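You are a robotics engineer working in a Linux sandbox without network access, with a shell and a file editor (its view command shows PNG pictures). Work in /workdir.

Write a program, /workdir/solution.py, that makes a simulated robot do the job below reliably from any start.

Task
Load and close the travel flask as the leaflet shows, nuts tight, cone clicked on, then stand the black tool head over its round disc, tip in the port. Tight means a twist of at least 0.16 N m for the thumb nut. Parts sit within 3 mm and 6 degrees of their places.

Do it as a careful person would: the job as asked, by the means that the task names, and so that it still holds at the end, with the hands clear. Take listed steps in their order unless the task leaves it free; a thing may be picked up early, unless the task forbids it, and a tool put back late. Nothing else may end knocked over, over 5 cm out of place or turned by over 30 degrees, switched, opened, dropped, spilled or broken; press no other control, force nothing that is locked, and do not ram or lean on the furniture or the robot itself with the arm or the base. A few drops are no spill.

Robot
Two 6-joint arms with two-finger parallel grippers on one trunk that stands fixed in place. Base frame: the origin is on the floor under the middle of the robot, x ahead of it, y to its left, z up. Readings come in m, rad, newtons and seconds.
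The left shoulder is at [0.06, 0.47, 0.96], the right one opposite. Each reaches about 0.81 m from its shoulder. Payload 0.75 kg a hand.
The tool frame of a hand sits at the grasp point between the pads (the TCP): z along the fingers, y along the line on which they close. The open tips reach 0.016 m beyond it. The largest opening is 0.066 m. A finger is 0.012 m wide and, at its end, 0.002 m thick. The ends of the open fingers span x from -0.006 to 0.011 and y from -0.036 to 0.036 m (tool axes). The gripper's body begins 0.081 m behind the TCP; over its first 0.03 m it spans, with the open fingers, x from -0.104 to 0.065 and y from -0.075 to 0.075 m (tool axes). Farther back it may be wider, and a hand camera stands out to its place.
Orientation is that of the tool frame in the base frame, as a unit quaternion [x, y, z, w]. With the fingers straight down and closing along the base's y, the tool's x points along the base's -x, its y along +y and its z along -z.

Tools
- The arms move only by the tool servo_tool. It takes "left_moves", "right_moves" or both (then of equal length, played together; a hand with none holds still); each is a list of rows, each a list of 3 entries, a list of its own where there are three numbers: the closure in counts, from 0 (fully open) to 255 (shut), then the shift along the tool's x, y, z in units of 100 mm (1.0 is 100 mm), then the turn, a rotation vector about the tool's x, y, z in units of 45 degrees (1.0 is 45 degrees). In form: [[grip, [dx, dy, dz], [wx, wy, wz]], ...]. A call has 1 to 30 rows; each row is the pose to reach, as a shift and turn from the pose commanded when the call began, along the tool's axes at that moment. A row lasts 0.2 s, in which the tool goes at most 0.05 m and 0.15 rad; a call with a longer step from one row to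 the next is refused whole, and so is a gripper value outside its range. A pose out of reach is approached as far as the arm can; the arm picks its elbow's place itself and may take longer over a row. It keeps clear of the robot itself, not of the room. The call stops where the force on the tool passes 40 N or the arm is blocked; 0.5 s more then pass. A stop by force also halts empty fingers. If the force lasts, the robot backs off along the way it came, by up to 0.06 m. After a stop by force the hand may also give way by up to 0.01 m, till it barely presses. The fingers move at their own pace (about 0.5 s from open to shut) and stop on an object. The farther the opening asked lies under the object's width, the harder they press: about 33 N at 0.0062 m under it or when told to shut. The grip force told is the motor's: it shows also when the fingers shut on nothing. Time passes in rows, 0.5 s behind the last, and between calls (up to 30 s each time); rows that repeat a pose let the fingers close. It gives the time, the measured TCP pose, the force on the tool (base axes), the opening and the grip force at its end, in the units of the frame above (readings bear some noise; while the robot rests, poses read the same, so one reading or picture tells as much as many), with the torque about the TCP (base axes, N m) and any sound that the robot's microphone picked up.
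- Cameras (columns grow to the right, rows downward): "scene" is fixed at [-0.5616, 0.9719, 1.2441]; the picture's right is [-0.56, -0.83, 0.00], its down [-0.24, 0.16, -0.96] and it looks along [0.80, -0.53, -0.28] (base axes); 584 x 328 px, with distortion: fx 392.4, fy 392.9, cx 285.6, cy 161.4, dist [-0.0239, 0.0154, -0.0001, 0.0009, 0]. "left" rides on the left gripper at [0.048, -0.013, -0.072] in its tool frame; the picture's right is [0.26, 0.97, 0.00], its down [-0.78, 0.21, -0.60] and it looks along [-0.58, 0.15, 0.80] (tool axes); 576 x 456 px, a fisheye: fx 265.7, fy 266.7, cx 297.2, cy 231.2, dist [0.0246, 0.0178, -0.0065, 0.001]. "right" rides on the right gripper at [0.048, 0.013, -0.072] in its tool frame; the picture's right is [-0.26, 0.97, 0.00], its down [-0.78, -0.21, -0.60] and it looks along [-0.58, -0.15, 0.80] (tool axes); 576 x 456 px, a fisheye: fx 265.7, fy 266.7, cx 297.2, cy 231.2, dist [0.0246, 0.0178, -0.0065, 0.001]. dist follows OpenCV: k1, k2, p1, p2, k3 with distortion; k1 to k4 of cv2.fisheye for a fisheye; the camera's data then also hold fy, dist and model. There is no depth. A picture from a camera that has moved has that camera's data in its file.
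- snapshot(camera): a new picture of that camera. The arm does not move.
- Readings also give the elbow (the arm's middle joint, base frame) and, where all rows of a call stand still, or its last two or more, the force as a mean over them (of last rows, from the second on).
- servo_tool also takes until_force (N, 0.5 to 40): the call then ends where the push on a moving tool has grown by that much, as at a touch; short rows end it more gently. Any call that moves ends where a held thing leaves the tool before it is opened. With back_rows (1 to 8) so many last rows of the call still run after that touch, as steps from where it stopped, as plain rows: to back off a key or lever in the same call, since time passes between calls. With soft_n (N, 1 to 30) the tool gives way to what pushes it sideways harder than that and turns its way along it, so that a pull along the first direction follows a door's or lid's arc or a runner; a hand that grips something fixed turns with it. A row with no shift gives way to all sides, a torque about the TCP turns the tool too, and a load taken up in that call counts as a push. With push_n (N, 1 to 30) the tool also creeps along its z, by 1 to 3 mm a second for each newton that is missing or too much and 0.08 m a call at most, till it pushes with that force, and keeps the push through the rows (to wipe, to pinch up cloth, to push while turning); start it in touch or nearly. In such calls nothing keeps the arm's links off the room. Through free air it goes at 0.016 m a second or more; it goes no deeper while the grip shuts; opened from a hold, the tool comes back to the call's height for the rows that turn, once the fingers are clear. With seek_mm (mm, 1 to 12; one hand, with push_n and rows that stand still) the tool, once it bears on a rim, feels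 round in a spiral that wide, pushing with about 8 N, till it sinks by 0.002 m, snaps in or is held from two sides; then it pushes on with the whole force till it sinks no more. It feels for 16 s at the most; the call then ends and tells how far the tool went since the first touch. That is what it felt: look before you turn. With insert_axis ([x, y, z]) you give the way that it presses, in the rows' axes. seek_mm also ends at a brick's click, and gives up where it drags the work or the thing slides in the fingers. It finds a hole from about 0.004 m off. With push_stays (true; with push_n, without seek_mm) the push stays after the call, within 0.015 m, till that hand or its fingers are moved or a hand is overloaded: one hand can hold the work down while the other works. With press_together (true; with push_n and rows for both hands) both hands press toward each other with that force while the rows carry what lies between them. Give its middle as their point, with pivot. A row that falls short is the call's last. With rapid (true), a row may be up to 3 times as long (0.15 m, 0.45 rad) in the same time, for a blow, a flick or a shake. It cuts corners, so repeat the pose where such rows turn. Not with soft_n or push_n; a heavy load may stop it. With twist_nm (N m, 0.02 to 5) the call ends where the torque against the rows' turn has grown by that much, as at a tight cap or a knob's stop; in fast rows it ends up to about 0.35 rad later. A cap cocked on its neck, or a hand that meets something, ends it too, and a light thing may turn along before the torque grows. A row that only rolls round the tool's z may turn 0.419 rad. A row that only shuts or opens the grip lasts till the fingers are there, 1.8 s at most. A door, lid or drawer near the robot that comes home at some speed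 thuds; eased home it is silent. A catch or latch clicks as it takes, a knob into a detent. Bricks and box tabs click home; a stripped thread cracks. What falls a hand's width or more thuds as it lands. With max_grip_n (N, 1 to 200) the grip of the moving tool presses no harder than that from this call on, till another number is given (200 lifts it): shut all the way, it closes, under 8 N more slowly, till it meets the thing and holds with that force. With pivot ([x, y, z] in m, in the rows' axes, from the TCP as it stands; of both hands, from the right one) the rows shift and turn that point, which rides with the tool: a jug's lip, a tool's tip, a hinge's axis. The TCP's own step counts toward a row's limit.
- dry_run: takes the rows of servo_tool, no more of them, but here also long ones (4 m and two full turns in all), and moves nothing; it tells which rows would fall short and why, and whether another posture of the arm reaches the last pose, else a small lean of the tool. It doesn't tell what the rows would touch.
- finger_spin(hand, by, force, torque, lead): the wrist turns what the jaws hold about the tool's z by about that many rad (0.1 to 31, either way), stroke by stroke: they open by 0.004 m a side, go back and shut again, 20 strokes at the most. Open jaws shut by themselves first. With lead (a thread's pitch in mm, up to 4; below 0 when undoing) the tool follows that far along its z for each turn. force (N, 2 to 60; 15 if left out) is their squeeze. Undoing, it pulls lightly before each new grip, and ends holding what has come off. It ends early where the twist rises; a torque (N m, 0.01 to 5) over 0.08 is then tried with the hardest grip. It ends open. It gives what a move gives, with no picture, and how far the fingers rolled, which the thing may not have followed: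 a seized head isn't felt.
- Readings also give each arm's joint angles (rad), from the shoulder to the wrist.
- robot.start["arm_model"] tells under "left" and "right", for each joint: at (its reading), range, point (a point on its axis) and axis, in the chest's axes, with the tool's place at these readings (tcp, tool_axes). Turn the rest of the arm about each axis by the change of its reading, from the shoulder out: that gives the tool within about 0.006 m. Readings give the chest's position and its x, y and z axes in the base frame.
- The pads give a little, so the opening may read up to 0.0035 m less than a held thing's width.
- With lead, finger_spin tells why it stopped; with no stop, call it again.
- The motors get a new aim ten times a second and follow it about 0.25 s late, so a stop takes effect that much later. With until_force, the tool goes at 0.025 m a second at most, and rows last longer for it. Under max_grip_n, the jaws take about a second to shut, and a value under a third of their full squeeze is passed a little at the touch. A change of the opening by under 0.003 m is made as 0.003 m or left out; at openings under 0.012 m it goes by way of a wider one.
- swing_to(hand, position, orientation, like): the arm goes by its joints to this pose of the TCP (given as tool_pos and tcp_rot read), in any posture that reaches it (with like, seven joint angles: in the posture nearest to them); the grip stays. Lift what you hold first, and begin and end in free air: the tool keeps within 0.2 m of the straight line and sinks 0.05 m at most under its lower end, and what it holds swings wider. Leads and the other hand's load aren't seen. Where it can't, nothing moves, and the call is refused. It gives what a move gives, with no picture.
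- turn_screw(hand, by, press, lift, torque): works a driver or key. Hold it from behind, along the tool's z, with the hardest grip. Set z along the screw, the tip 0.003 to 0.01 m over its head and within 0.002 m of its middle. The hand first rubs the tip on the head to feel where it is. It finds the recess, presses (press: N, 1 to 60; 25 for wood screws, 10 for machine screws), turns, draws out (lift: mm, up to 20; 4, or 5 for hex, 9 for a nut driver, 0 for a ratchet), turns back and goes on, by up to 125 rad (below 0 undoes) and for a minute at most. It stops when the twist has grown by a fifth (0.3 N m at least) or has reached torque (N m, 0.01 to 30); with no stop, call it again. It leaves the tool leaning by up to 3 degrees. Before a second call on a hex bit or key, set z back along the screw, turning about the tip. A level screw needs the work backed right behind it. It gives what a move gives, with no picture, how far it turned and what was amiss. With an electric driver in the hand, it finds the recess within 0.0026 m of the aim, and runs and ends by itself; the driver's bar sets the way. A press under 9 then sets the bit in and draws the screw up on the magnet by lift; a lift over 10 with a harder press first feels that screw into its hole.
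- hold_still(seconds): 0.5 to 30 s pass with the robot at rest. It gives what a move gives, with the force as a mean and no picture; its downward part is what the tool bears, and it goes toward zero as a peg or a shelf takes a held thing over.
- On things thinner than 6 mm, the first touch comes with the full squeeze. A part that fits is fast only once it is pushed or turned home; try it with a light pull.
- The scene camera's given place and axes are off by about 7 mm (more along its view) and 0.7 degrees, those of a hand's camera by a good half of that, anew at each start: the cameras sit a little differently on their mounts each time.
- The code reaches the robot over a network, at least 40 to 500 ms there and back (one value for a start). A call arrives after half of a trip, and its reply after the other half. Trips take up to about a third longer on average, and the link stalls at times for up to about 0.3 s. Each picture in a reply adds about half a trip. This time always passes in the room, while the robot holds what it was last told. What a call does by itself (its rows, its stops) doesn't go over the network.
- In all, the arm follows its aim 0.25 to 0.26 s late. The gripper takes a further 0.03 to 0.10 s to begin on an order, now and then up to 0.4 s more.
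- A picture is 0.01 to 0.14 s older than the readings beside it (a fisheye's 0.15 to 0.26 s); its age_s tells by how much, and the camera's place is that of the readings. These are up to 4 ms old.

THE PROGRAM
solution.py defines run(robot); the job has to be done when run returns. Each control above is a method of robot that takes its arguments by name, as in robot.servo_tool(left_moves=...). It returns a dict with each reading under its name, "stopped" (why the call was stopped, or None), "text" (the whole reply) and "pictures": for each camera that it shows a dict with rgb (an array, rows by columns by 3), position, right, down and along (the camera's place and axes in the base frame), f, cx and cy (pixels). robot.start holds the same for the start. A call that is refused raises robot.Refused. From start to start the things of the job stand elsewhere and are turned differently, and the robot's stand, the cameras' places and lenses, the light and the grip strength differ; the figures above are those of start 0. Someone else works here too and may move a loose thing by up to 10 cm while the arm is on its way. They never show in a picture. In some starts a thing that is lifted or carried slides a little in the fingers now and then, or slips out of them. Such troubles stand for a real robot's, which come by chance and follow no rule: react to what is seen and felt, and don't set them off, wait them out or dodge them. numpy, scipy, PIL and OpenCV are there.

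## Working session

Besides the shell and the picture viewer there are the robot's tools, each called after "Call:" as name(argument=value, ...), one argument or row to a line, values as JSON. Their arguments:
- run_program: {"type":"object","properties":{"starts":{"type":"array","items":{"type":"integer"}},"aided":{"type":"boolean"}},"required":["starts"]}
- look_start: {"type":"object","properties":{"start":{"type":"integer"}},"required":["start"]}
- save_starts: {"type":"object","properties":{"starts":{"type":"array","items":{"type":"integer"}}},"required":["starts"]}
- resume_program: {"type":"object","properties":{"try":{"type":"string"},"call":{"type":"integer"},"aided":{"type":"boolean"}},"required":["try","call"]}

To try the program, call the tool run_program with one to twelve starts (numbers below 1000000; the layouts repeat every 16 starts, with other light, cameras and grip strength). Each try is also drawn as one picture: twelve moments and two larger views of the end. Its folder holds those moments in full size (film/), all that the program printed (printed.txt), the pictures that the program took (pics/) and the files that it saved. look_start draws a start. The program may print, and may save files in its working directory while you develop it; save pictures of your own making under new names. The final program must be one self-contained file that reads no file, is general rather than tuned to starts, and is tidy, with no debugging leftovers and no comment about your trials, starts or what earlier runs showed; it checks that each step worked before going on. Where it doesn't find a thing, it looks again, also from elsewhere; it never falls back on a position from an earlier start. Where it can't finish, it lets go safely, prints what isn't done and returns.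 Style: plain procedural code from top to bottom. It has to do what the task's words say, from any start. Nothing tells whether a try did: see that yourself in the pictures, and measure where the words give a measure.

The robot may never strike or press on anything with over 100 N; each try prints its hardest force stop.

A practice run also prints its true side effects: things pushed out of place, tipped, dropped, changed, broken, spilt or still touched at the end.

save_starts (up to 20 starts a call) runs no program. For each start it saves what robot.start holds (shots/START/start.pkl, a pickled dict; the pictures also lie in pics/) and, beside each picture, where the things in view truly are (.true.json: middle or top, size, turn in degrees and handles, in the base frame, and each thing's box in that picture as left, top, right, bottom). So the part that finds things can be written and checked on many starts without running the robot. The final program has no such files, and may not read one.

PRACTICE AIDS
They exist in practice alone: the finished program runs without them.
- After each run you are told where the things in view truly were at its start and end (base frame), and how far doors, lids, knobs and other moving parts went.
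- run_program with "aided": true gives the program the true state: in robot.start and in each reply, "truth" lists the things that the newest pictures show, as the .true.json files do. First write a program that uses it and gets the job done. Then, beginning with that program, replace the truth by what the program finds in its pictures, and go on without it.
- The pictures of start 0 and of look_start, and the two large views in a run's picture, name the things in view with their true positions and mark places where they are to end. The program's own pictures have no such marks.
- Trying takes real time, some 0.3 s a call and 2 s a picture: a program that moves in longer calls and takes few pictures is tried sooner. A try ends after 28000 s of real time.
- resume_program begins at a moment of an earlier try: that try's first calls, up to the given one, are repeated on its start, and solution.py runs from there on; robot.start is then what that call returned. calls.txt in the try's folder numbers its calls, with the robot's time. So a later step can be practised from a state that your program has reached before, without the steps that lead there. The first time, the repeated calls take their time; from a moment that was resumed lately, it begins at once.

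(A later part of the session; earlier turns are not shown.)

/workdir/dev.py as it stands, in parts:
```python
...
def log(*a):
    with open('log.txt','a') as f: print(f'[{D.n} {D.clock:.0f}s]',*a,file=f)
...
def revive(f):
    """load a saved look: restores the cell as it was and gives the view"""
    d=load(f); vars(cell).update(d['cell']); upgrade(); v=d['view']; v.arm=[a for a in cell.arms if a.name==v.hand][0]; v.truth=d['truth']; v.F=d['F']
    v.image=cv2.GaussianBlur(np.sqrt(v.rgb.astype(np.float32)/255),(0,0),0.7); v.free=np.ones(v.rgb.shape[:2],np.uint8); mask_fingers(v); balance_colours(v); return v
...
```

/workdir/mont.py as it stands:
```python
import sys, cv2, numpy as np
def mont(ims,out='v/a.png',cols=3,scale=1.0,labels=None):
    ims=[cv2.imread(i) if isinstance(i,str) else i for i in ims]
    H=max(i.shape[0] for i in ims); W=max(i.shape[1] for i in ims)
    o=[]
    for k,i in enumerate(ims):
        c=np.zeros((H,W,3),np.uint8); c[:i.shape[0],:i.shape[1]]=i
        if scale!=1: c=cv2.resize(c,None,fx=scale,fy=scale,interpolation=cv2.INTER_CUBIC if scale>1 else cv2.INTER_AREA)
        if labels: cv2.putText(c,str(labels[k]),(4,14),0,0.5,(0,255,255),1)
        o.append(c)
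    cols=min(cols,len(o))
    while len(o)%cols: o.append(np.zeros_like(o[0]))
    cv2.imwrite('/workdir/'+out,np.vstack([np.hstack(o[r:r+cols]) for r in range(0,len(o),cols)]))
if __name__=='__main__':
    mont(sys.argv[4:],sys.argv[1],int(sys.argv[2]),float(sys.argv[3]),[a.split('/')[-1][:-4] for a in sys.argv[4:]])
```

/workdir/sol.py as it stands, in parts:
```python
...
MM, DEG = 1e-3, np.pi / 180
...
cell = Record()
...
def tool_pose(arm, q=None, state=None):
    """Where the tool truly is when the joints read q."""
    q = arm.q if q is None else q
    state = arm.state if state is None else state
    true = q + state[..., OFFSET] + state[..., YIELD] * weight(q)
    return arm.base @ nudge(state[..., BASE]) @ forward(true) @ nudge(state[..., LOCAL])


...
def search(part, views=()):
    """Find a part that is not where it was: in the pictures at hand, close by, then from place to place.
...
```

View /workdir/runs/036_start415/film.png

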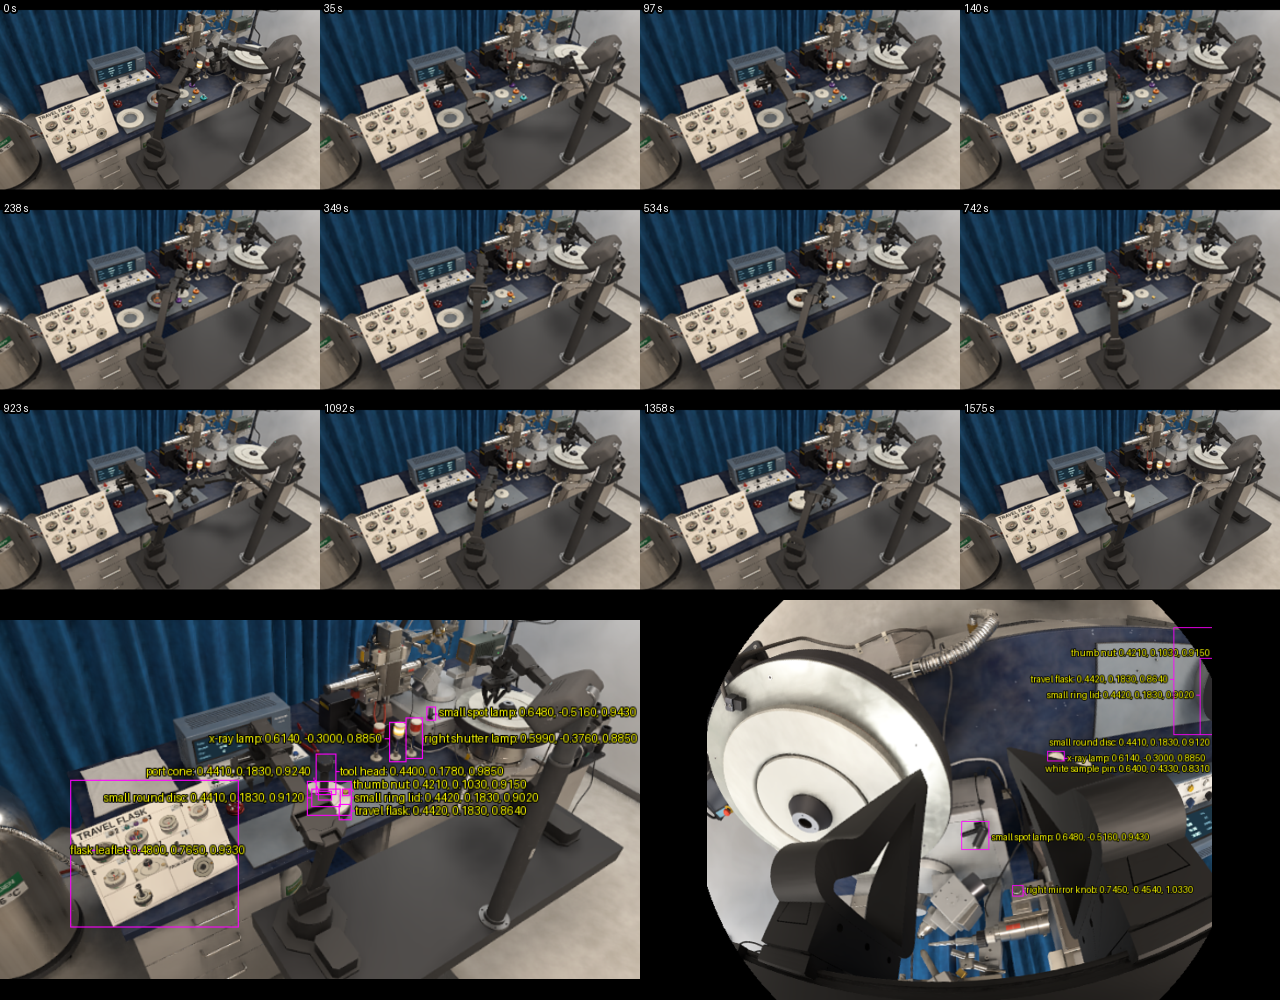

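```bash
cd /workdir && ./R 036_start415 434 463 230; sed -n '436,464p' runs/036_start415/calls.txt | cut -c1-220
```

```text
434 FLASK MOVED [-3. 2. 1.] -> [-4. 2. 0.]
434 twisted second nut False tz [-0.01, 0.13, 0.12] F [-2.9 2.6 -4.4] w 0.0228 at [-2.7 -81.2 122.6] nut [-3. -81. 111.] -30.0 flask [-4. 2.] -90.0
438 refit second nut [-3.6 -80.5 102.7] lean 0.0 az 55 sup 0.69 col 0.51 n 62 chg [-1.4 0.5 2. -0. 0. 0.] | t-e [0.6 -0.5 0.7] tilt 0
441 twisted second nut False tz [-0.03, -0.17, 0.09] F [-2.4 1.5 2.1] w 0.0226 at [-4.5 -80.1 118.7] nut [-4. -81. 110.] 6.0 flask [-4. 2.] -90.0
443 FLASK MOVED [-4. 2. 0.] -> [-10. 2. -4.]
445 refit second nut [-16.6 -80.2 102.3] lean 0.0 az -179 sup 0.66 col 0.51 n 48 chg [-13. 0.3 1.6 0. -0. 0.] | t-e [0.6 -0.8 0.1] tilt 0
448 FLASK MOVED [-10. 2. -4.] -> [-11. 2. -5.]
448 twisted second nut False tz [-0.02, -0.15, 0.11] F [-1.9 1.6 -0.9] w 0.0228 at [-18.8 -80.4 120.4] nut [-18. -81. 110.] 106.0 flask [-11. 2.] -95.0
452 refit second nut [-18.2 -80.1 101.9] lean 0.0 az 51 sup 0.72 col 0.56 n 62 chg [-1.6 0. 1.2 -0. 0. 0.] | t-e [0.2 -0.9 0.4] tilt 0
455 twisted second nut False tz [-0.12, -0.16, 0.11] F [-4.3 3.3 1.3] w 0.0226 at [-19.1 -79.7 119.] nut [-18. -81. 109.] 142.0 flask [-11. 2.] -95.0
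457 FLASK MOVED [-11. 2. -5.] -> [-16. 2. -10.]
459 refit second nut [-31. -78.6 101.] lean 0.0 az -176 sup 0.68 col 0.45 n 48 chg [-12.7 1.5 0.3 0. -0. 0.] | t-e [1. -0.4 0.4] tilt 0
461 FLASK MOVED [-16. 3. -10.] -> [-17. 2. -10.]
462 FLASK MOVED [-17. 2. -10.] -> [-18. 2. -11.]
462 twisted second nut False tz [0.01, 0.03, 0.1] F [-1.9 1. -0.] w 0.0224 at [-35.9 -77.8 120.2] nut [-35. -79. 108.] -101.0 flask [-18. 2.] -101.0
436 1056.2 s servo_tool
437 1057.5 s hold_still
438 1057.8 s snapshot
439 1059.9 s servo_tool
440 1061.7 s servo_tool
441 1070.2 s servo_tool
442 1071.8 s servo_tool
443 1076.1 s servo_tool
444 1077.4 s hold_still
445 1077.7 s snapshot
446 1080.4 s servo_tool
447 1082.2 s servo_tool
448 1092.2 s servo_tool
449 1093.8 s servo_tool
450 1098.1 s servo_tool
451 1099.4 s hold_still
452 1099.7 s snapshot
453 1101.9 s servo_tool
454 1103.7 s servo_tool
455 1113.0 s servo_tool
456 1114.6 s servo_tool
457 1118.8 s servo_tool
458 1120.1 s hold_still
459 1120.4 s snapshot
460 1123.2 s servo_tool
461 1125.0 s servo_tool
462 1135.1 s servo_tool
463 1136.7 s servo_tool
464 1140.9 s servo_tool
```

```bash
cd /workdir && cat src/c_arm.py src/g_motion.py
```

```text
# ---------------------------------------------------------------- model of an arm

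ELBOW_OFFSET, UPPER_ARM, FOREARM, HAND = 0.05955, 0.3, 0.3, 0.1997
WAIST, SHOULDER, ELBOW, ROLL = np.eye(6)[[0, 1, 2, 5]]
# The ends of the joints, and the narrower range in which work is planned.
JOINT_ENDS = np.array([[-3.05, -1.81, 0.25, -3.05, -1.83, -3.05], [3.05, 1.218, 3.1, 3.05, 2.195, 3.05]])
LOWEST = np.array([-1.7, -1.0, 0.56, -1.9, 0.3, -2.99])
HIGHEST = np.array([1.7, 1.15, 2.8, 1.9, 2.12, 2.99])
# The shoulder torques between which lifting turns from easy to impossible.
SHOULDER_STRAIN = 13.4, 14.25
# How far each joint gives way per newton metre, and how far friction holds it back: with no load,
# and as a share of what it gives way.
SAG = np.array([2.64, 2.64, 2.64, 7, 7, 7]) * 1e-3
SLACK, LOADED_SLACK = np.array([3.3, 2.45, 2.45, 1.8, 1.8, 4]) * 1e-3, 0.52

# What an arm learns about itself from its pictures: where its shoulder stands, the offsets of its
# joint readings, how its joints yield to weight, the error left near the present pose, and how
# its camera sits.
BASE, OFFSET, YIELD, LOCAL, MOUNT = (slice(i, i + 6) for i in range(0, 30, 6))
DOUBT = np.r_[[12 * MM] * 2, 6 * MM, [0.4 * DEG] * 2, 2 * DEG,
              np.array([1.2, 1.2, 1.5, 2, 1.5, 3]) * DEG,
              np.array([0.01, 0.08, 0.3, 0.8, 0.8, 0.01]) * DEG,
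              [0.8 * MM] * 3, [0.2 * DEG] * 3,
              [4 * MM] * 3, [0.3 * DEG] * 3]


def links(q):
    """The poses of elbow, wrist and tool as seen from the shoulder, for joint angles q."""
    q = np.moveaxis(np.asarray(q), -1, 0)
    elbow = turn(Z, q[0]) @ turn(Y, q[1]) @ shift(ELBOW_OFFSET, 0, UPPER_ARM)
    wrist = elbow @ turn(Y, q[2]) @ shift(z=FOREARM) @ turn(Z, q[3])
    return elbow, wrist, wrist @ turn(Y, q[4]) @ turn(Z, q[5]) @ shift(z=HAND)


def forward(q):
    return links(q)[2]


def backward(T):
    """The joint angles for a tool pose as seen from the shoulder; straight if it is too far."""
    wrist = T[..., :3, 3] - HAND * T[..., :3, 2]
    upper, crank = np.hypot(ELBOW_OFFSET, UPPER_ARM), np.arctan2(ELBOW_OFFSET, UPPER_ARM)
    bend = np.arccos(np.clip((length(wrist) ** 2 - upper ** 2 - FOREARM ** 2) / (2 * upper * FOREARM), -1, 1))
    waist = np.arctan2(wrist[..., 1], wrist[..., 0])
    shoulder = (np.arctan2(length(wrist[..., :2]), wrist[..., 2]) - crank
                - np.arctan2(FOREARM * np.sin(bend), upper + FOREARM * np.cos(bend)))
    rest = turn(Y, -shoulder - bend - crank) @ turn(Z, -waist) @ T
    return np.stack([waist, shoulder, bend + crank, np.arctan2(rest[..., 1, 2], rest[..., 0, 2]), lean(rest),
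                     np.arctan2(rest[..., 2, 1], -rest[..., 2, 0])], -1)


def joint_axes(q):
    """For each joint a point on its axis and the axis' direction."""
    elbow, wrist, tool = links(q)
    at_elbow, at_wrist = elbow[..., :3, 3], wrist[..., :3, 3]
    points = np.stack([0 * at_elbow, 0 * at_elbow, at_elbow, at_wrist, at_wrist, at_wrist], -2)
    axes = np.stack([0 * at_elbow + UP, elbow[..., :3, 1], elbow[..., :3, 1], wrist[..., :3, 2], wrist[..., :3, 1],
                     tool[..., :3, 2]], -2)
    return points, axes


def torques(q, point, force):
    """The torque about each joint of a force that acts at a point of the hand."""
    points, axes = joint_axes(q)
    return (np.cross(point[..., None, :] - points, force) * axes).sum(-1)


def weight(q):
    """The torque of the arm's own weight about each joint."""
    elbow, wrist, tool = (T[..., :3, 3] for T in links(q))
    return (torques(q, elbow / 2, -7.8 * UP) * (np.arange(6) < 2)
            + torques(q, (elbow + wrist) / 2, -7.8 * UP) * (np.arange(6) < 3)
            + torques(q, (wrist + tool) / 2, -8.8 * UP))


def tool_pose(arm, q=None, state=None):
    """Where the tool truly is when the joints read q."""
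    q = arm.q if q is None else q
    state = arm.state if state is None else state
    true = q + state[..., OFFSET] + state[..., YIELD] * weight(q)
    return arm.base @ nudge(state[..., BASE]) @ forward(true) @ nudge(state[..., LOCAL])


def camera_pose(arm, q=None, state=None):
    state = arm.state if state is None else state
    return tool_pose(arm, q, state) @ arm.mount @ nudge(state[..., MOUNT])


def joints_for(arm, T):
    """What the joints read when the tool truly is at pose T."""
    true = backward(inverse(arm.base @ nudge(arm.state[BASE])) @ T @ inverse(nudge(arm.state[LOCAL])))
    q = true - arm.state[OFFSET]
    return q - arm.state[YIELD] * weight(q)


def in_reach(q, ease=0):
    return ((q > LOWEST - ease) & (q < HIGHEST + ease)).all(-1)


def take_readings(reply):
    """Keep each arm's readings; the tool's position refines the coarsely rounded joint angles."""
    for arm in cell.arms:
        q = np.array(reply[arm.name + "_joint angles"])[[0, 1, 3, 4, 5, 6]] * arm.signs
        tool = forward(q)[:3, 3]
        slope = torques(q, np.tile(tool, (3, 1)), np.eye(3)[:, None])
        miss = np.array(reply[arm.name + "_tool_pos"]) - arm.shoulder - tool
        arm.q = q + slope.T @ np.linalg.solve(slope @ slope.T + 0.2 ** 2 * np.eye(3), miss)
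        arm.opening = reply[arm.name + "_width"]
        arm.force = np.array(reply.get(arm.name + "_mean force", reply[arm.name + "_wrist_force"]))


def forget(arm):
    arm.state, arm.doubt, arm.looked_from = np.zeros(30), np.diag(DOUBT ** 2), None


def new_arm(name, side):
    right, along = np.array([0.2563 * side, 0.9666, 0]), np.array([-0.5768, 0.153 * side, 0.8024])
    axes = Rotation.from_matrix(np.c_[right, np.cross(along, right), along]).as_matrix()
    shoulder = np.array([0.06, 0.47 * side, 0.96])
    return Record(name=name, side=side, shoulder=shoulder, signs=np.array([-side, 1, 1, -side, 1, -side]),
                  base=frame(position=shoulder), mount=frame(axes, (0.0484, -0.013 * side, -0.0723)),
                  state=np.zeros(30), doubt=np.diag(DOUBT ** 2), looked_from=None, parked=False, grip=0, part=None,
                  aim=None, aim_known=False, view=None, board_colour=np.array([150, 160, 175]))
# ---------------------------------------------------------------- moving

FAST, SLOW, CREEP, ROWS = 28 * MM, 9 * MM, 2 * MM, 30
PARKED = np.array([0, -0.3, 1.55, 0, 1.75, 0])


def order(name, **arguments):
    try:
        reply = getattr(cell.robot, name)(**arguments)
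    except cell.robot.Refused as refusal:
        raise Trouble(f"the robot refused a call ({refusal})") from refusal
    take_readings(reply)
    cell.sounds += [line for line in reply["text"].splitlines() if line.startswith("heard:")]
    return reply


def sag(arm, q):
    """How far the joints give way under the weight of the arm and of what it holds."""
    if not arm.part:
        return SAG * weight(q)
    middle = (forward(q) @ arm.part.in_hand @ arm.part.shape.balance)[:3, 3]
    return SAG * (weight(q) + torques(q, middle, -arm.part.shape.weight * UP))


def slack(sagged):
    return SLACK + LOADED_SLACK * abs(sagged)


def lose_aim(arm):
    """The robot has changed the commanded pose by itself, so it can only be guessed."""
    arm.aim, arm.aim_known = arm.q - sag(arm, arm.q), False


def holds(arm, shape):
    return -5 * MM < arm.opening - shape.width < 3 * MM


def play(arm, aims, **options):
    """Command a row of joint aims. Tells whether the robot stopped on the way."""
    for some in np.split(aims, np.arange(ROWS, len(aims), ROWS)):
        steps = gap(forward(arm.aim), forward(some))
        if length(steps[:, :5]).max() < 1e-9:
            steps[:, 5] = np.unwrap(steps[:, 5])
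        steps = np.round(steps / np.repeat([0.1, 45 * DEG], 3), 6)
        rows = [[arm.grip, step[:3].tolist(), step[3:].tolist()] for step in steps]
        reply = order("servo_tool", **{arm.name + "_moves": rows}, **options)
        stopped = reply["stopped"] or "out of reach" in reply["text"]
        arm.aim = some[-1]
        if stopped or "push_n" in options:
            lose_aim(arm)
        if reply["stopped"]:
            cell.flask_still = False
        if arm.part and not holds(arm, arm.part.shape):
            raise Lost(f"the {arm.part.name} slipped out of the fingers")
        if stopped:
            return True
    return False


def roll(arm, angle, step, **options):
    """Turn only the wrist's last joint, so far a row. Tells whether the robot stopped on the way."""
    angles = np.r_[np.linspace(0, angle, int(abs(angle) / step) + 2)[1:], angle, angle]
    return play(arm, arm.aim + ROLL * angles[:, None], **options)


def densely(vias, count=24):
    vias = np.array(vias)
    return np.vstack([np.linspace(a, b, count, endpoint=False) for a, b in zip(vias, vias[1:])] + [vias[-1]])


def rows_needed(path, pace):
    """How many rows each step of a path through postures takes at a pace."""
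    steps = gap(forward(path[:-1]), forward(path[1:]))
    return np.maximum(length(steps[:, :3]) / pace, length(steps[:, 3:]) / min(0.1, 9 * pace))


def move(arm, vias, pace=FAST, **options):
    """Go through joint readings, so far a row. Each joint is led by as much as friction holds it back."""
    path = densely([arm.q, *vias])
    effort = np.r_[0, np.cumsum(rows_needed(path, pace))]
    share = np.linspace(0, 1, int(1.2 * effort[-1]) + 3)[1:]
    share = share - 0.2 * np.sin(2 * np.pi * share) / (2 * np.pi)
    sagged = sag(arm, arm.q)
    lead = np.clip((arm.aim - arm.q + sagged) / slack(sagged), -1, 1)
    expected, aims = arm.q, []
    for q in np.stack([np.interp(share * effort[-1], effort, column) for column in path.T], 1):
        moves, sagged = abs(q - expected) > 0.6e-3, sag(arm, q)
        lead = np.where(moves, np.sign(q - expected), lead)
        expected = np.where(moves, q, expected)
        aims.append(np.clip(expected - sagged + lead * slack(sagged), *JOINT_ENDS))
    catch_up = np.linspace(arm.aim, aims[0], int(rows_needed(np.array([arm.aim, aims[0]]), 40 * MM)[0] / 1.2) + 2)
    return play(arm, np.array([*catch_up[1:-1], *aims, *aims[-1:] * 3]), **options)


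def unwound(arm, poses):
    """The joint readings along a row of tool poses, without jumps by full turns."""
    return np.unwrap(np.vstack([arm.q, joints_for(arm, poses)]), axis=0)[1:]


def straight(arm, poses):
    """The joint readings along straight lines from where the tool is through poses."""
    poses = [tool_pose(arm), *poses]
    return unwound(arm, np.vstack([between(A, B, np.arange(1, 6) / 5) for A, B in zip(poses, poses[1:])]))


def glide(arm, *poses, pace=SLOW):
    move(arm, straight(arm, poses), pace)


def roomiest(arm, ways):
    """Of some ways, each a list of tool poses, the first one that leaves the arm room; or else the least tight."""
    spare = [clearance(arm, straight(arm, way), arm.opening, [arm.part]).min() for way in ways]
    return ways[np.argmax(np.minimum(spare, 1 * MM) - np.linspace(0, 2 * MM, len(ways)))]


def steer(arm, T, tolerance, point=np.eye(4), tries=6):
    """Correct the tool's pose till a point of the hand is where it would be at pose T."""
    for attempt in range(tries + 1):
        goal = unwound(arm, T)[0]
        wrist_off = abs(goal - arm.q)[3:] > [0.012, 0.012, 0.008]
        goal[3:] = np.where(wrist_off, goal[3:], arm.q[3:])
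        for _ in range(2):
            near = tool_pose(arm, goal + np.r_[np.zeros((1, 6)), 1e-5 * np.eye(6)[:3]]) @ point
            goal[:3] += np.linalg.solve((near[1:, :3, 3] - near[0, :3, 3]).T / 1e-5, (T @ point - near[0])[:3, 3])
        miss = (tool_pose(arm) @ point - T @ point)[:3, 3]
        if attempt == tries or (length(miss * [1, 1, 0.5]) < tolerance and not wrist_off.any()):
            return length(miss[:2])
        move(arm, [goal], SLOW)


def set_opening(arm, opening):
    grip = int(np.clip(255 * (1 - opening / FULL_OPENING), 0, 255))
    if grip != arm.grip:
        arm.grip = grip
        play(arm, np.array([arm.aim] * 3))


def ways_to(arm, goal):
    """Ways to a posture, the lowest first.

    They go up at the shoulder, across and down again; then the same after a step back or aside; then by
    random detours.
    """
    start, backed = arm.q, unwound(arm, tool_pose(arm) @ shift(z=-BACK_OFF))[0]
    lifts = np.array(sorted(np.ndindex(7, 7), key=lambda lift: sum(lift) + 0.3 * max(lift))) * 0.07
    for aside in (start, backed, start + 0.15 * WAIST, start - 0.15 * WAIST):
        if aside is not backed or in_reach(backed) and abs(backed - start).max() < 1:
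            for first, second in lifts:
                yield [aside, aside - first * SHOULDER, goal - second * SHOULDER, goal]
    rng = np.random.default_rng(0)
    for scatter in np.linspace(0.3, 1.2, 80):
        first, second, third = rng.uniform(0, 0.35, 3)
        detour = (start + goal) / 2 - second * SHOULDER + rng.normal(0, [0.15, 0.2, 0.3, 0.7, 0.5, 0.9]) * scatter
        yield [start - first * SHOULDER, np.clip(detour, LOWEST, HIGHEST), goal - third * SHOULDER, goal]


def route(arm, goal, room):
    """The first way to a posture that keeps so much room round arm and load, or else the best one."""
    part, best = arm.part, None
    load = apply(part.in_hand, part.shape.skin) if part else None
    for vias in ways_to(arm, goal):
        path = np.vstack([np.linspace(a, b, int(length((b - a) * [25, 20, 15, 6, 8, 5])) + 2)
                          for a, b in zip([arm.q] + vias, vias)])
        spare = clearance(arm, path, arm.opening, [part], load)
        tips = tool_pose(arm, path)[:, :3, 3]
        from_ends = length(tips - tips[0]), length(tips - tips[-1])
        wanted = np.minimum(np.minimum(spare[0] + 0.3 * from_ends[0], spare[-1] + 0.3 * from_ends[1]), room)
        lack = max((wanted - spare).max(), (min(tips[0, 2], tips[-1, 2], 70 * MM) - tips[:, 2]).max())
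        if best is None or lack < best[0]:
            best = lack, vias
        if lack < 2 * MM:
            break
    note("route" * int(best[0] > 2 * MM), part, f"lack {best[0] * 1000:.1f} vias {len(best[1])}")
    return best[1]


def swing(arm, q):
    """Go to a posture by the robot's own way, after which the commanded pose is known."""
    aim = q - sag(arm, q)
    T = frame(position=arm.shoulder) @ forward(aim)
    with suppress(Trouble):
        reply = order("swing_to", hand=arm.name, position=T[:3, 3].tolist(),
                      orientation=Rotation.from_matrix(T[:3, :3]).as_quat().tolist(),
                      like=np.insert(aim * arm.signs, 2, 0).tolist())
        arm.aim, arm.aim_known = aim, not reply["stopped"]


def go(arm, q):
    """Take an arm to a posture through free air; if it is stopped, it rises and takes a wider way."""
    for room in (14 * MM, 20 * MM, 24 * MM):
        if not arm.aim_known:
            swing(arm, arm.q)
        move(arm, route(arm, q, room))
        if length(gap(forward(q), forward(arm.q)) * [1, 1, 1, 0.1, 0.1, 0.1]) < 20 * MM:
            return
        note("not arrived", arm.part, gap(forward(q), forward(arm.q)))
        move(arm, [arm.q - 0.08 * SHOULDER], SLOW)
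    raise Trouble(f"the {arm.name} arm does not get through")


def park(arm):
    if not arm.parked:
        go(arm, PARKED)
        arm.parked = True


def travel(arm, T):
    """Take a hand to a pose through free air, with the other one out of the way."""
    for other in cell.arms:
        if other is not arm:
            park(other)
    arm.parked = False
    go(arm, joints_for(arm, T))
```

```bash
cd /workdir && cat mv.py; python3 mv.py 036_start415 433 462 2>&1 | cut -c1-260; ls runs/036_start415 runs/036_start415/lk | head -20; grep -n "def order" -B2 -A32 dev.py
```

```text
from dev import *
import glob
def moves(d):
    f=open(f'runs/{d}/moves.pkl','rb'); M=[]
    try:
        while 1: M.append(pickle.load(f))
    except EOFError: return M
if __name__=='__main__':
    d,a,b=sys.argv[1],int(sys.argv[2]),int(sys.argv[3]); fs=sorted(glob.glob(f'runs/{d}/lk/*.pkl'))
    for m in moves(d):
        if a<=m['n']<=b:
            revive([f for f in fs if int(f[-8:-4])<=m['n']][-1]); arm=[x for x in cell.arms if x.name==m['arm']][0]
            P=m['path']; P=P if len(P)<5 else P[[0,len(P)//2,-1]]
            print(m['n'],m['arm'],m['known'],'F',m['force'])
            for q in list(P)+[m['q']]: print('    ',np.round(q,2).tolist(),tool_pose(arm,q)[:3,3]*1e3)
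439 left True F [ 0.8 -0.7  2.5]
     [-0.74, 0.72, 0.89, -0.04, 1.5, -2.77] [ -1.7 -83.  126.1]
     [-0.74, 0.72, 0.91, -0.04, 1.5, -2.77] [ -3.6 -80.5 120.7]
     [-0.74, 0.72, 0.91, -0.04, 1.5, -2.78] [ -4.2 -80.2 119.7]
446 left True F [10.  -8.6  0.3]
     [-0.74, 0.73, 0.91, -0.04, 1.5, -2.76] [ -5.6 -80.2 118.1]
     [-0.75, 0.68, 0.99, -0.04, 1.46, -2.8] [-16.6 -80.2 120.7]
     [-0.75, 0.68, 0.98, -0.04, 1.47, -2.79] [-16.9 -80.3 120.7]
453 left True F [ 0.5 -1.   2.3]
     [-0.76, 0.67, 1.0, -0.04, 1.46, -2.79] [-18.6 -81.  121.6]
     [-0.75, 0.67, 1.0, -0.04, 1.46, -2.8] [-18.2 -80.1 120.7]
     [-0.76, 0.67, 1.0, -0.04, 1.46, -2.8] [-19.1 -80.1 120.2]
460 left True F [ 9.2 -8.5  0.1]
     [-0.76, 0.68, 1.0, -0.04, 1.45, -2.79] [-18.7 -80.3 117.8]
     [-0.77, 0.63, 1.08, -0.04, 1.42, -2.81] [-31.  -78.6 120.7]
     [-0.77, 0.63, 1.08, -0.04, 1.42, -2.81] [-31.2 -78.  120.8]
runs/036_start415:
calls.txt
ck
film
film.png
lk
log.txt
moves.pkl
pics
printed.txt
solution.py

runs/036_start415/lk:
0000.pkl
0013.pkl
0025.pkl
0028.pkl
0031.pkl
0034.pkl
0037.pkl
```

```bash
cd /workdir && cat > d1.py <<'EOF'
"""flask slides: which call, how far"""
import re,glob,sys,numpy as np
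for d in sorted(sum([glob.glob(f'runs/{a}*') for a in sys.argv[1:]],[])):
    L=open(d+'/log.txt').read().split('\n'); out=[]; lasttw=None; st=''
    for l in L:
        m=re.match(r'\[(\d+) \d+s\] (.*)',l)
        if not m: continue
        n,t=int(m[1]),m[2]
        if t.startswith('stroke'): st=' '.join(t.split()[1:2]+t.split()[-4:]); lasttw=None
        if t.startswith('checkpoint'): lasttw=None; st='after '+t[11:40]
        if t.startswith('twisted'): lasttw=(n,float(re.search(r' at \[(.*?)\]',t)[1].split()[2]))
        if t.startswith('FLASK MOVED'):
            a,b=[np.array(x.split(),float) for x in re.findall(r'\[(.*?)\]',t)]
            s=np.hypot(*(a-b)[:2])+abs(a[2]-b[2])*1.45
            if s>3: out.append(f'   {n} {s:.0f}mm {st} since twist {n-lasttw[0] if lasttw else None} z {lasttw[1] if lasttw else None}')
    pz=[re.findall(r'\[(.*?)\]',l)[-1].split()[2] for l in L if ' pressed' in l]
    print(d[5:],'press z',pz); print('\n'.join(out)) if out else None
EOF
python3 d1.py 030 033 036; grep -n "FLASK MOVED" -B6 dev.py
```

```text
030_start80 press z ['146.5']
030_start81 press z []
030_start82 press z ['145.3']
030_start84 press z ['146.3']
030_start85 press z ['146.9']
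030_start87 press z ['147.']
030_start88 press z []
030_start90 press z ['145.9']
030_start92 press z ['145.7']
030_start93 press z ['146.5']
030_start94 press z ['146.1']
030_start95 press z ['146.5']
033_start144 press z ['146.8']
033_start145 press z ['145.8']
033_start146 press z ['145.7']
033_start147 press z ['146.4']
033_start148 press z ['146.2']
033_start150 press z ['146.1']
033_start151 press z ['147.2']
033_start152 press z ['146.2']
033_start154 press z ['145.6']
033_start156 press z ['146.3']
033_start158 press z ['147.2']
033_start159 press z ['146.2']
036_start400 press z ['146.4']
036_start401 press z ['145.3']
036_start402 press z ['146.6']
036_start404 press z ['146.8']
036_start405 press z ['146.8']
036_start406 press z ['146.6']
036_start407 press z ['147.1']
036_start408 press z ['146.']
036_start410 press z ['146.3']
036_start412 press z ['146.4']
036_start414 press z ['146.']
036_start415 press z ['146.1']
16-    def note(s,r):
17-        if r.get('truth'):
18-            for k in {t['name'] for t in r['truth']}: D.truth[k]=[t for t in r['truth'] if t['name']==k]
19-            if 'travel flask' in D.truth and D.F is None: D.F=np.r_[D.truth['travel flask'][0]['centre'][:2],.808]
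20-            if 'travel flask' in D.truth:
21-                f=D.truth['travel flask'][0]; f=np.r_[(np.array(f['centre'])-D.F)[:2]*1e3,f['yaw']+90]
22:                if length(f-getattr(D,'fl',f))>1.4: log('  FLASK MOVED',D.fl,'->',f)
```

```bash
cd /workdir && ls runs/036_start415/pics | grep -E '^(438|445|452|459)' ; python3 - <<'EOF'
import cv2,glob,numpy as np
fs=[glob.glob(f'/workdir/runs/036_start415/pics/{n}*left*.png')[0] for n in (438,445,452,459)]
im=[cv2.resize(cv2.imread(f)[130:400,120:480],None,fx=1.7,fy=1.7,interpolation=cv2.INTER_CUBIC) for f in fs]
cv2.imwrite('/workdir/v/a.jpg',np.vstack([np.hstack(im[:2]),np.hstack(im[2:])]))
EOF
```

```text
Traceback (most recent call last):
  File "<stdin>", line 2, in <module>
IndexError: list index out of range
```

```bash
cd /workdir && sed -i 's/m=re.match(r.\\\[(\\d+) \\d+s\\\] (.\*)/m=re.match(r'"'"'\\[(\\d+) \\d+s\\] +(.*)/' d1.py && grep -n "re.match" d1.py && python3 d1.py 030 033 036 | sed 's/ press z.*//' | tr '\n' '~' | sed 's/~\(0[0-9]*_start\)/\n\1/g' | tr '~' ';' | cut -c1-420; ls runs/036_start415/pics | head; cat show.py | head -30
```

```text
6:        m=re.match(r'\[(\d+) \d+s\] +(.*)',l)
030_start80;   371 4mm second left 320 lean 0 since twist 2 z 119.2
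030_start81
030_start82
030_start84
030_start85;   414 3mm second left 325 lean 0 since twist 7 z 119.9
030_start87
030_start88
030_start90
030_start92
030_start93
030_start94
030_start95
033_start144;   423 3mm second left 320 lean 0 since twist 2 z 119.3
033_start145
033_start146
033_start147
033_start148
033_start150;   414 5mm second left 315 lean 0 since twist 7 z 119.9
033_start151
033_start152
033_start154
033_start156
033_start158;   444 3mm second left 325 lean 0 since twist 7 z 118.4;   459 3mm second left 325 lean 0 since twist 7 z 119.6
033_start159;   440 4mm second left 325 lean 0 since twist 2 z 117.6;   445 3mm second left 325 lean 0 since twist 7 z 117.6
036_start400;   273 4mm first left 325 lean 0 since twist 7 z 120.0;   445 5mm second left 320 lean 0 since twist 2 z 119.6;   472 5mm second left 320 lean 0 since twist 8 z 121.3
036_start401
036_start402
036_start404
036_start405
036_start406;   441 6mm second left 315 lean 0 since twist 7 z 120.1;   448 3mm second left 315 lean 0 since twist 7 z 119.3
036_start407
036_start408
036_start410
036_start412
036_start414;   437 3mm second left 325 lean 0 since twist 7 z 119.1;   445 3mm second left 325 lean 0 since twist 8 z 120.0
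036_start415;   443 12mm second left 325 lean 0 since twist 2 z 118.7;   457 12mm second left 325 lean 0 since twist 2 z 119.0;   478 5mm second left 325 lean 0 since twist 2 z 118.4;
000_left.json
000_left.png
000_right.json
000_right.png
000_scene.json
000_scene.png
009_left.json
009_left.png
013_left.json
013_left.png
"""python3 show.py run_dir [numbers..] : overlay montage of saved looks"""
from dev import *
import glob
from mont import mont
d=sys.argv[1]; fs=sorted(glob.glob(f'runs/{d}/lk/*.pkl')); a=[x for x in sys.argv[2:] if x.isdigit()]; o=dict(x.split('=') for x in sys.argv[2:] if '=' in x)
if a: fs=[f for f in fs if int(f[-8:-4]) in map(int,a)]
s=float(o.get('s',.75)); ims=[]
for f in fs:
    v=revive(f); im=overlay(v,s) if o.get('raw','0')=='0' else cv2.resize(np.ascontiguousarray(v.rgb[...,::-1]),None,fx=s,fy=s,interpolation=cv2.INTER_CUBIC)
    if 'c' in o: x0,y0,x1,y1=[int(float(k)*s) for k in o['c'].split(',')]; im=im[y0:y1,x0:x1].copy()
    cv2.putText(im,f[-8:-4],(4,16),0,.5,(0,255,255),1); ims.append(im)
n=int(o.get('n',4)); ims+=[ims[0]*0]*(-len(ims)%n)
cv2.imwrite('v/a.jpg',np.vstack([np.hstack(ims[k:k+n]) for k in range(0,len(ims),n)]),[1,90])
```

```bash
cd /workdir && python3 show.py 036_start415 438 445 452 459 s=1.7 n=2 c=120,130,480,400 && python3 - <<'EOF'
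from dev import *
import glob
for run in ('036_start415','036_start400','036_start406','036_start408','036_start414'):
    L=open(f'runs/{run}/log.txt').read().split('\n')
    n=[int(l[1:].split()[0]) for l in L if 'refit second nut' in l][-10:]
    for k in n[:4]:
        f=f'runs/{run}/lk/{k:04d}.pkl'
        try: revive(f)
        except Exception as e: continue
        a=cell.arms[0]; T=tool_pose(a); print(run,k,'tool',(T[:3,3]*1e3).round(1),'z axis deg',(T[:2,2]/DEG).round(2),'flask tilt',(cell.flask[:2,2]/DEG).round(2),'q',a.q.round(2).tolist())
EOF
```

```text
036_start415 466 tool [-33.6 -79.8 122.1] z axis deg [ 0.1 -0.2] flask tilt [0. 0.] q [-0.77, 0.62, 1.09, -0.04, 1.42, -2.81]
036_start415 473 tool [-35.4 -77.3 121.6] z axis deg [-0.2 -0. ] flask tilt [0. 0.] q [-0.77, 0.61, 1.1, -0.04, 1.41, -2.81]
036_start415 480 tool [-46.4 -89.8 118.2] z axis deg [-0.4 -0.5] flask tilt [0. 0.] q [-0.8, 0.62, 1.11, -0.05, 1.4, -2.81]
036_start415 487 tool [-42.9 -74.8 121. ] z axis deg [-0.7  0. ] flask tilt [0. 0.] q [-0.78, 0.59, 1.15, -0.04, 1.4, -2.82]
036_start400 454 tool [ -6.8 -80.6 121.7] z axis deg [-0.   0.2] flask tilt [0. 0.] q [-0.82, 0.57, 1.17, -0.0, 1.4, -2.73]
036_start400 461 tool [ -4.4 -81.2 120.4] z axis deg [0.1 0.1] flask tilt [0. 0.] q [-0.82, 0.58, 1.16, -0.0, 1.4, -2.73]
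036_start400 468 tool [ -7.  -80.3 121.9] z axis deg [0.1 0.2] flask tilt [0. 0.] q [-0.82, 0.57, 1.17, -0.0, 1.4, -2.73]
036_start400 476 tool [ -9.5 -79.9 120.6] z axis deg [-0.1  0.3] flask tilt [0. 0.] q [-0.82, 0.57, 1.18, -0.0, 1.39, -2.72]
036_start406 459 tool [-14.9 -81.  120.8] z axis deg [-0.1  0.3] flask tilt [0. 0.] q [-0.82, 0.57, 1.18, -0.0, 1.42, -2.67]
036_start406 466 tool [-12.7 -82.8 120.1] z axis deg [-0.1  0.1] flask tilt [0. 0.] q [-0.82, 0.58, 1.16, -0.01, 1.42, -2.67]
036_start406 473 tool [-14.8 -81.  122.2] z axis deg [-0.   0.3] flask tilt [0. 0.] q [-0.82, 0.57, 1.18, -0.0, 1.42, -2.67]
036_start406 481 tool [-14.1 -83.8 125.4] z axis deg [ 0.4 -0.3] flask tilt [0. 0.] q [-0.82, 0.57, 1.17, -0.01, 1.42, -2.67]
036_start408 485 tool [  0.8 -83.5 120.4] z axis deg [0.  0.2] flask tilt [0. 0.] q [-0.77, 0.76, 0.84, 0.04, 1.52, -2.73]
036_start408 492 tool [ -0.2 -82.  124.1] z axis deg [0.2 0.2] flask tilt [0. 0.] q [-0.77, 0.75, 0.85, 0.05, 1.52, -2.73]
036_start408 500 tool [ -1.2 -82.4 123.4] z axis deg [0.2 0.4] flask tilt [0. 0.] q [-0.77, 0.75, 0.85, 0.05, 1.52, -2.73]
036_start408 507 tool [ -0.  -83.8 119.8] z axis deg [0.1 0.4] flask tilt [0. 0.] q [-0.77, 0.76, 0.84, 0.05, 1.52, -2.73]
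036_start414 457 tool [ -5.  -82.3 120.3] z axis deg [-0.  -0.1] flask tilt [0. 0.] q [-0.74, 0.74, 0.88, -0.02, 1.53, -2.78]
036_start414 464 tool [ -8.6 -83.7 124.1] z axis deg [ 0.  -0.1] flask tilt [0. 0.] q [-0.75, 0.73, 0.88, -0.02, 1.53, -2.79]
036_start414 471 tool [ -8.9 -81.4 123.6] z axis deg [ 0.3 -0. ] flask tilt [0. 0.] q [-0.75, 0.72, 0.9, -0.02, 1.52, -2.79]
036_start414 478 tool [ -7.7 -84.7 119.6] z axis deg [ 0.5 -0.1] flask tilt [0. 0.] q [-0.75, 0.73, 0.89, -0.02, 1.52, -2.8]
```

View /workdir/v/a.jpg

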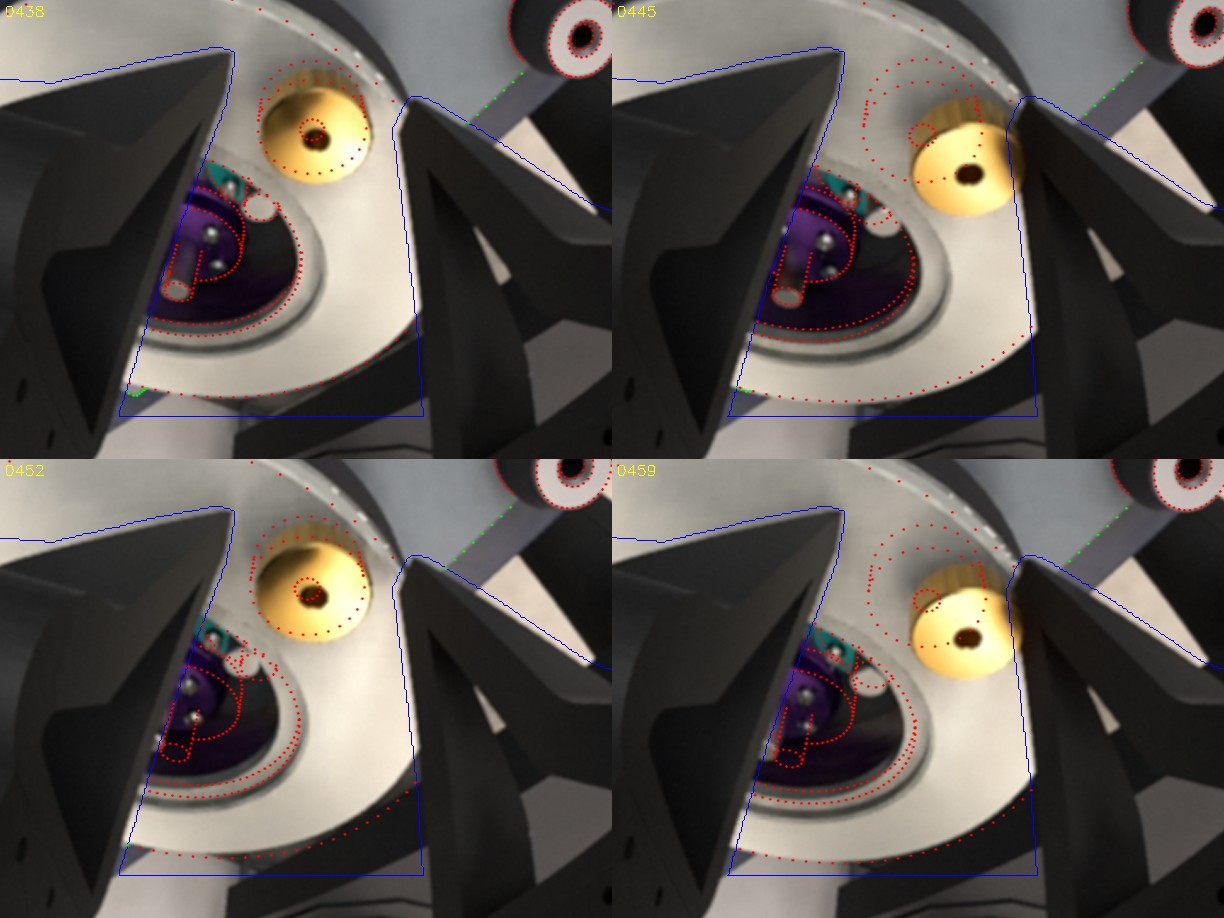

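```bash
cd /workdir && cat > d2.py <<'EOF'
"""upright strokes: slide of the nut in roll-back and in twist against the hand's height"""
import re,glob,sys,numpy as np
vec=lambda s:np.array(s.split(),float)
B=[];T=[]
for d in sorted(sum([glob.glob(f'runs/{a}*') for a in sys.argv[1:]],[])):
    up=False; tw=None; rf=None
    for l in open(d+'/log.txt').read().split('\n'):
        m=re.match(r'\[(\d+) \d+s\] +(.*)',l)
        if not m: continue
        n,t=int(m[1]),m[2]
        if t.startswith('stroke'): up=t.endswith('lean 0'); tw=rf=None; second='second' in t
        if t.startswith('checkpoint'): up=False
        if not up: continue
        if t.startswith('refit') and 't-e' in t:
            p=vec(re.search(r'\[(.*?)\]',t)[1])+vec(re.search(r't-e \[(.*?)\]',t)[1]); rf=p; te=vec(re.search(r't-e \[(.*?)\]',t)[1])
            if tw is not None and n-tw[2]<6 and n-tw[2]>3: B.append((second,tw[0][2],np.hypot(*(p-tw[1])[:2]),te[2]))
            tw=None
        if t.startswith('twisted'):
            at=vec(re.search(r' at \[(.*?)\]',t)[1]); p=vec(re.search(r' nut \[(.*?)\]',t)[1]); tw=(at,p,n)
            if rf is not None: T.append((second,at[2],np.hypot(*(p-rf)[:2]),np.hypot(*(at-p)[:2]),*(p-rf)[:2]))
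B=np.array(B);T=np.array(T)
for s in (0,1):
  print('second' if s else 'first')
  for lo,hi in ((0,118),(118,119),(119,120),(120,121),(121,122),(122,200)):
    b=B[(B[:,0]==s)&(B[:,1]>=lo)&(B[:,1]<hi)]; t=T[(T[:,0]==s)&(T[:,1]>=lo)&(T[:,1]<hi)]
    if len(b) and len(t): print(lo,hi,'back n',len(b),'mean %.1f max %.1f >2: %d'%(b[:,2].mean(),b[:,2].max(),(b[:,2]>2).sum()),'| twist n',len(t),'mean %.1f max %.1f >2: %d'%(t[:,2].mean(),t[:,2].max(),(t[:,2]>2).sum()),'dir',t[:,4:].mean(0).round(2))
EOF
python3 d2.py 030 033 036; grep -n "^NUT\b\|^NUT =" -A4 final.py; grep -n "^LID =" -A5 final.py; grep -n "^FINGER\b\|^FINGER =\|^PAD_MIDDLE\|FINGER_TIP," -A2 final.py | head
```

```text
first
167:NUT = solid([(2.6, 0), (7, 0), (7, 5.3), (12, 5.3), (11.8, 15.3), (2.6, 15.3)], [0, 1, 3, 4, 5], [1, 3])
168-CONE = solid([(13, 0), (26.5, 0), (26.9, 0.6), (26.9, 3), (18.8, 27.6), (8.7, 27.8), (6.2, 25), (6.2, 12), (13, 12)],
169-             [2, 4, 5, 6], [3])
170-DISC = solid([(7.1, 0), (55, 0), (55, 8.2), (13, 8.2), (13, 19.7), (7.1, 19.8)], [2, 4, 5], [3])
171-LID = solid([(48, 0), (96.5, 0), (96.5, 11), (96.1, 11.7), (58.5, 12), (56.5, 10), (56.5, 6.2), (47.8, 6.2)],
171:LID = solid([(48, 0), (96.5, 0), (96.5, 11), (96.1, 11.7), (58.5, 12), (56.5, 10), (56.5, 6.2), (47.8, 6.2)],
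172-            [0, 3, 7], [])
173-LID.holes = np.vstack([circle(2.55 * MM, LID_TOP, 16, y=y) for y in (-STUD_OFFSET, STUD_OFFSET)])
174-# Circles within which a part does not show its colour.
175-CONE.bare, LID.bare = (18.8 * MM, 27.6 * MM), (48 * MM, RECESS)
176-TOOL = solid([(0, 0), (6, 0), (6, 30), (5, 30), (5, 45.7), (14.75, 45.7), (14.75, 136), (20, 142), (20, 151.8),
258:FINGER = np.array([(16, -4, 9, 0, 2.5), (10, -6, 11, 0, 4.5), (3, -9, 12, 0, 8), (-5, -12, 14, 0, 11),
259-                   (-14, -15, 16, 0, 15), (-25, -19, 19, 0, 20), (-37, -23, 23, 0, 24), (-50, -27, 27, 0, 27),
260-                   (-68, -22, 22, 0, 30)]) * MM
--
264:PAD_MIDDLE, FINGER_TIP, FULL_OPENING = 2.5 * MM, 16 * MM, 66 * MM
265-
266-Traceback (most recent call last):
  File "/workdir/d2.py", line 25, in <module>
    b=B[(B[:,0]==s)&(B[:,1]>=lo)&(B[:,1]<hi)]; t=T[(T[:,0]==s)&(T[:,1]>=lo)&(T[:,1]<hi)]
         ~^^^^^
IndexError: too many indices for array: array is 1-dimensional, but 2 were indexed
```

```bash
cd /workdir && grep "refit second nut" runs/036_start415/log.txt | tail -2; sed -i "s/if t.startswith('refit') and 't-e' in t:/if 'refit' in t[:8] and 't-e' in t:/; s/up=t.endswith('lean 0')/up=t.split()[-1]=='0'/" d2.py; grep -h " stroke " runs/036_start415/log.txt | cat -A | head -2; python3 d2.py 030 033 036
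```

```text
[523 1271s] refit second nut [-43.2 -76.8 100.2] lean 0.0 az -39 sup 0.68 col 0.46 n 62 chg [-0.  -0.6 -0.5  0.   0.  -0. ] | true-est [-0.8 -0.2 -0.9] tilt 0
[523 1271s] refit second nut [-43.4 -76.5 100.1] lean 1.3 az -56 sup 0.72 col 0.47 n 62 chg [-0.2  0.3 -0.6  1.1  0.8  0. ] | true-est [-0.7 -0.3 -0.8] tilt 0
[255 579s] stroke first nut left 320 lean 0$
[415 993s] stroke second nut left 325 lean 0$
firstTraceback (most recent call last):
  File "/workdir/d2.py", line 25, in <module>
    b=B[(B[:,0]==s)&(B[:,1]>=lo)&(B[:,1]<hi)]; t=T[(T[:,0]==s)&(T[:,1]>=lo)&(T[:,1]<hi)]
         ~^^^^^
IndexError: too many indices for array: array is 1-dimensional, but 2 were indexed
```

```bash
cd /workdir && sed -i "s/t-e/true-est/g" d2.py; python3 d2.py 030 033 036
```

```text
first
0 118 back n 5 mean 0.2 max 1.0 >2: 0 | twist n 5 mean 0.2 max 1.0 >2: 0 dir [-0.2  0. ]
118 119 back n 36 mean 0.0 max 0.0 >2: 0 | twist n 38 mean 0.3 max 2.2 >2: 1 dir [-0.05  0.11]
119 120 back n 88 mean 0.0 max 0.0 >2: 0 | twist n 93 mean 0.2 max 2.2 >2: 1 dir [-0.12  0.03]
120 121 back n 145 mean 0.0 max 1.0 >2: 0 | twist n 148 mean 0.3 max 3.2 >2: 6 dir [-0.19  0.07]
121 122 back n 47 mean 0.0 max 0.0 >2: 0 | twist n 49 mean 0.4 max 1.4 >2: 0 dir [-0.27  0.14]
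122 200 back n 25 mean 0.2 max 1.4 >2: 0 | twist n 25 mean 0.3 max 1.4 >2: 0 dir [0.16 0.  ]
second
0 118 back n 4 mean 1.0 max 4.0 >2: 1 | twist n 4 mean 0.2 max 1.0 >2: 0 dir [-0.25  0.  ]
118 119 back n 15 mean 1.3 max 12.0 >2: 2 | twist n 17 mean 0.4 max 3.0 >2: 1 dir [-0.24  0.06]
119 120 back n 53 mean 0.6 max 12.2 >2: 4 | twist n 53 mean 0.5 max 5.0 >2: 2 dir [-0.28  0.  ]
120 121 back n 61 mean 0.0 max 1.0 >2: 0 | twist n 63 mean 1.0 max 5.0 >2: 7 dir [-0.71  0.  ]
121 122 back n 28 mean 0.0 max 0.0 >2: 0 | twist n 30 mean 0.9 max 5.0 >2: 3 dir [-0.93 -0.03]
122 200 back n 12 mean 0.1 max 1.0 >2: 0 | twist n 12 mean 0.6 max 3.0 >2: 1 dir [-0.25  0.  ]
```

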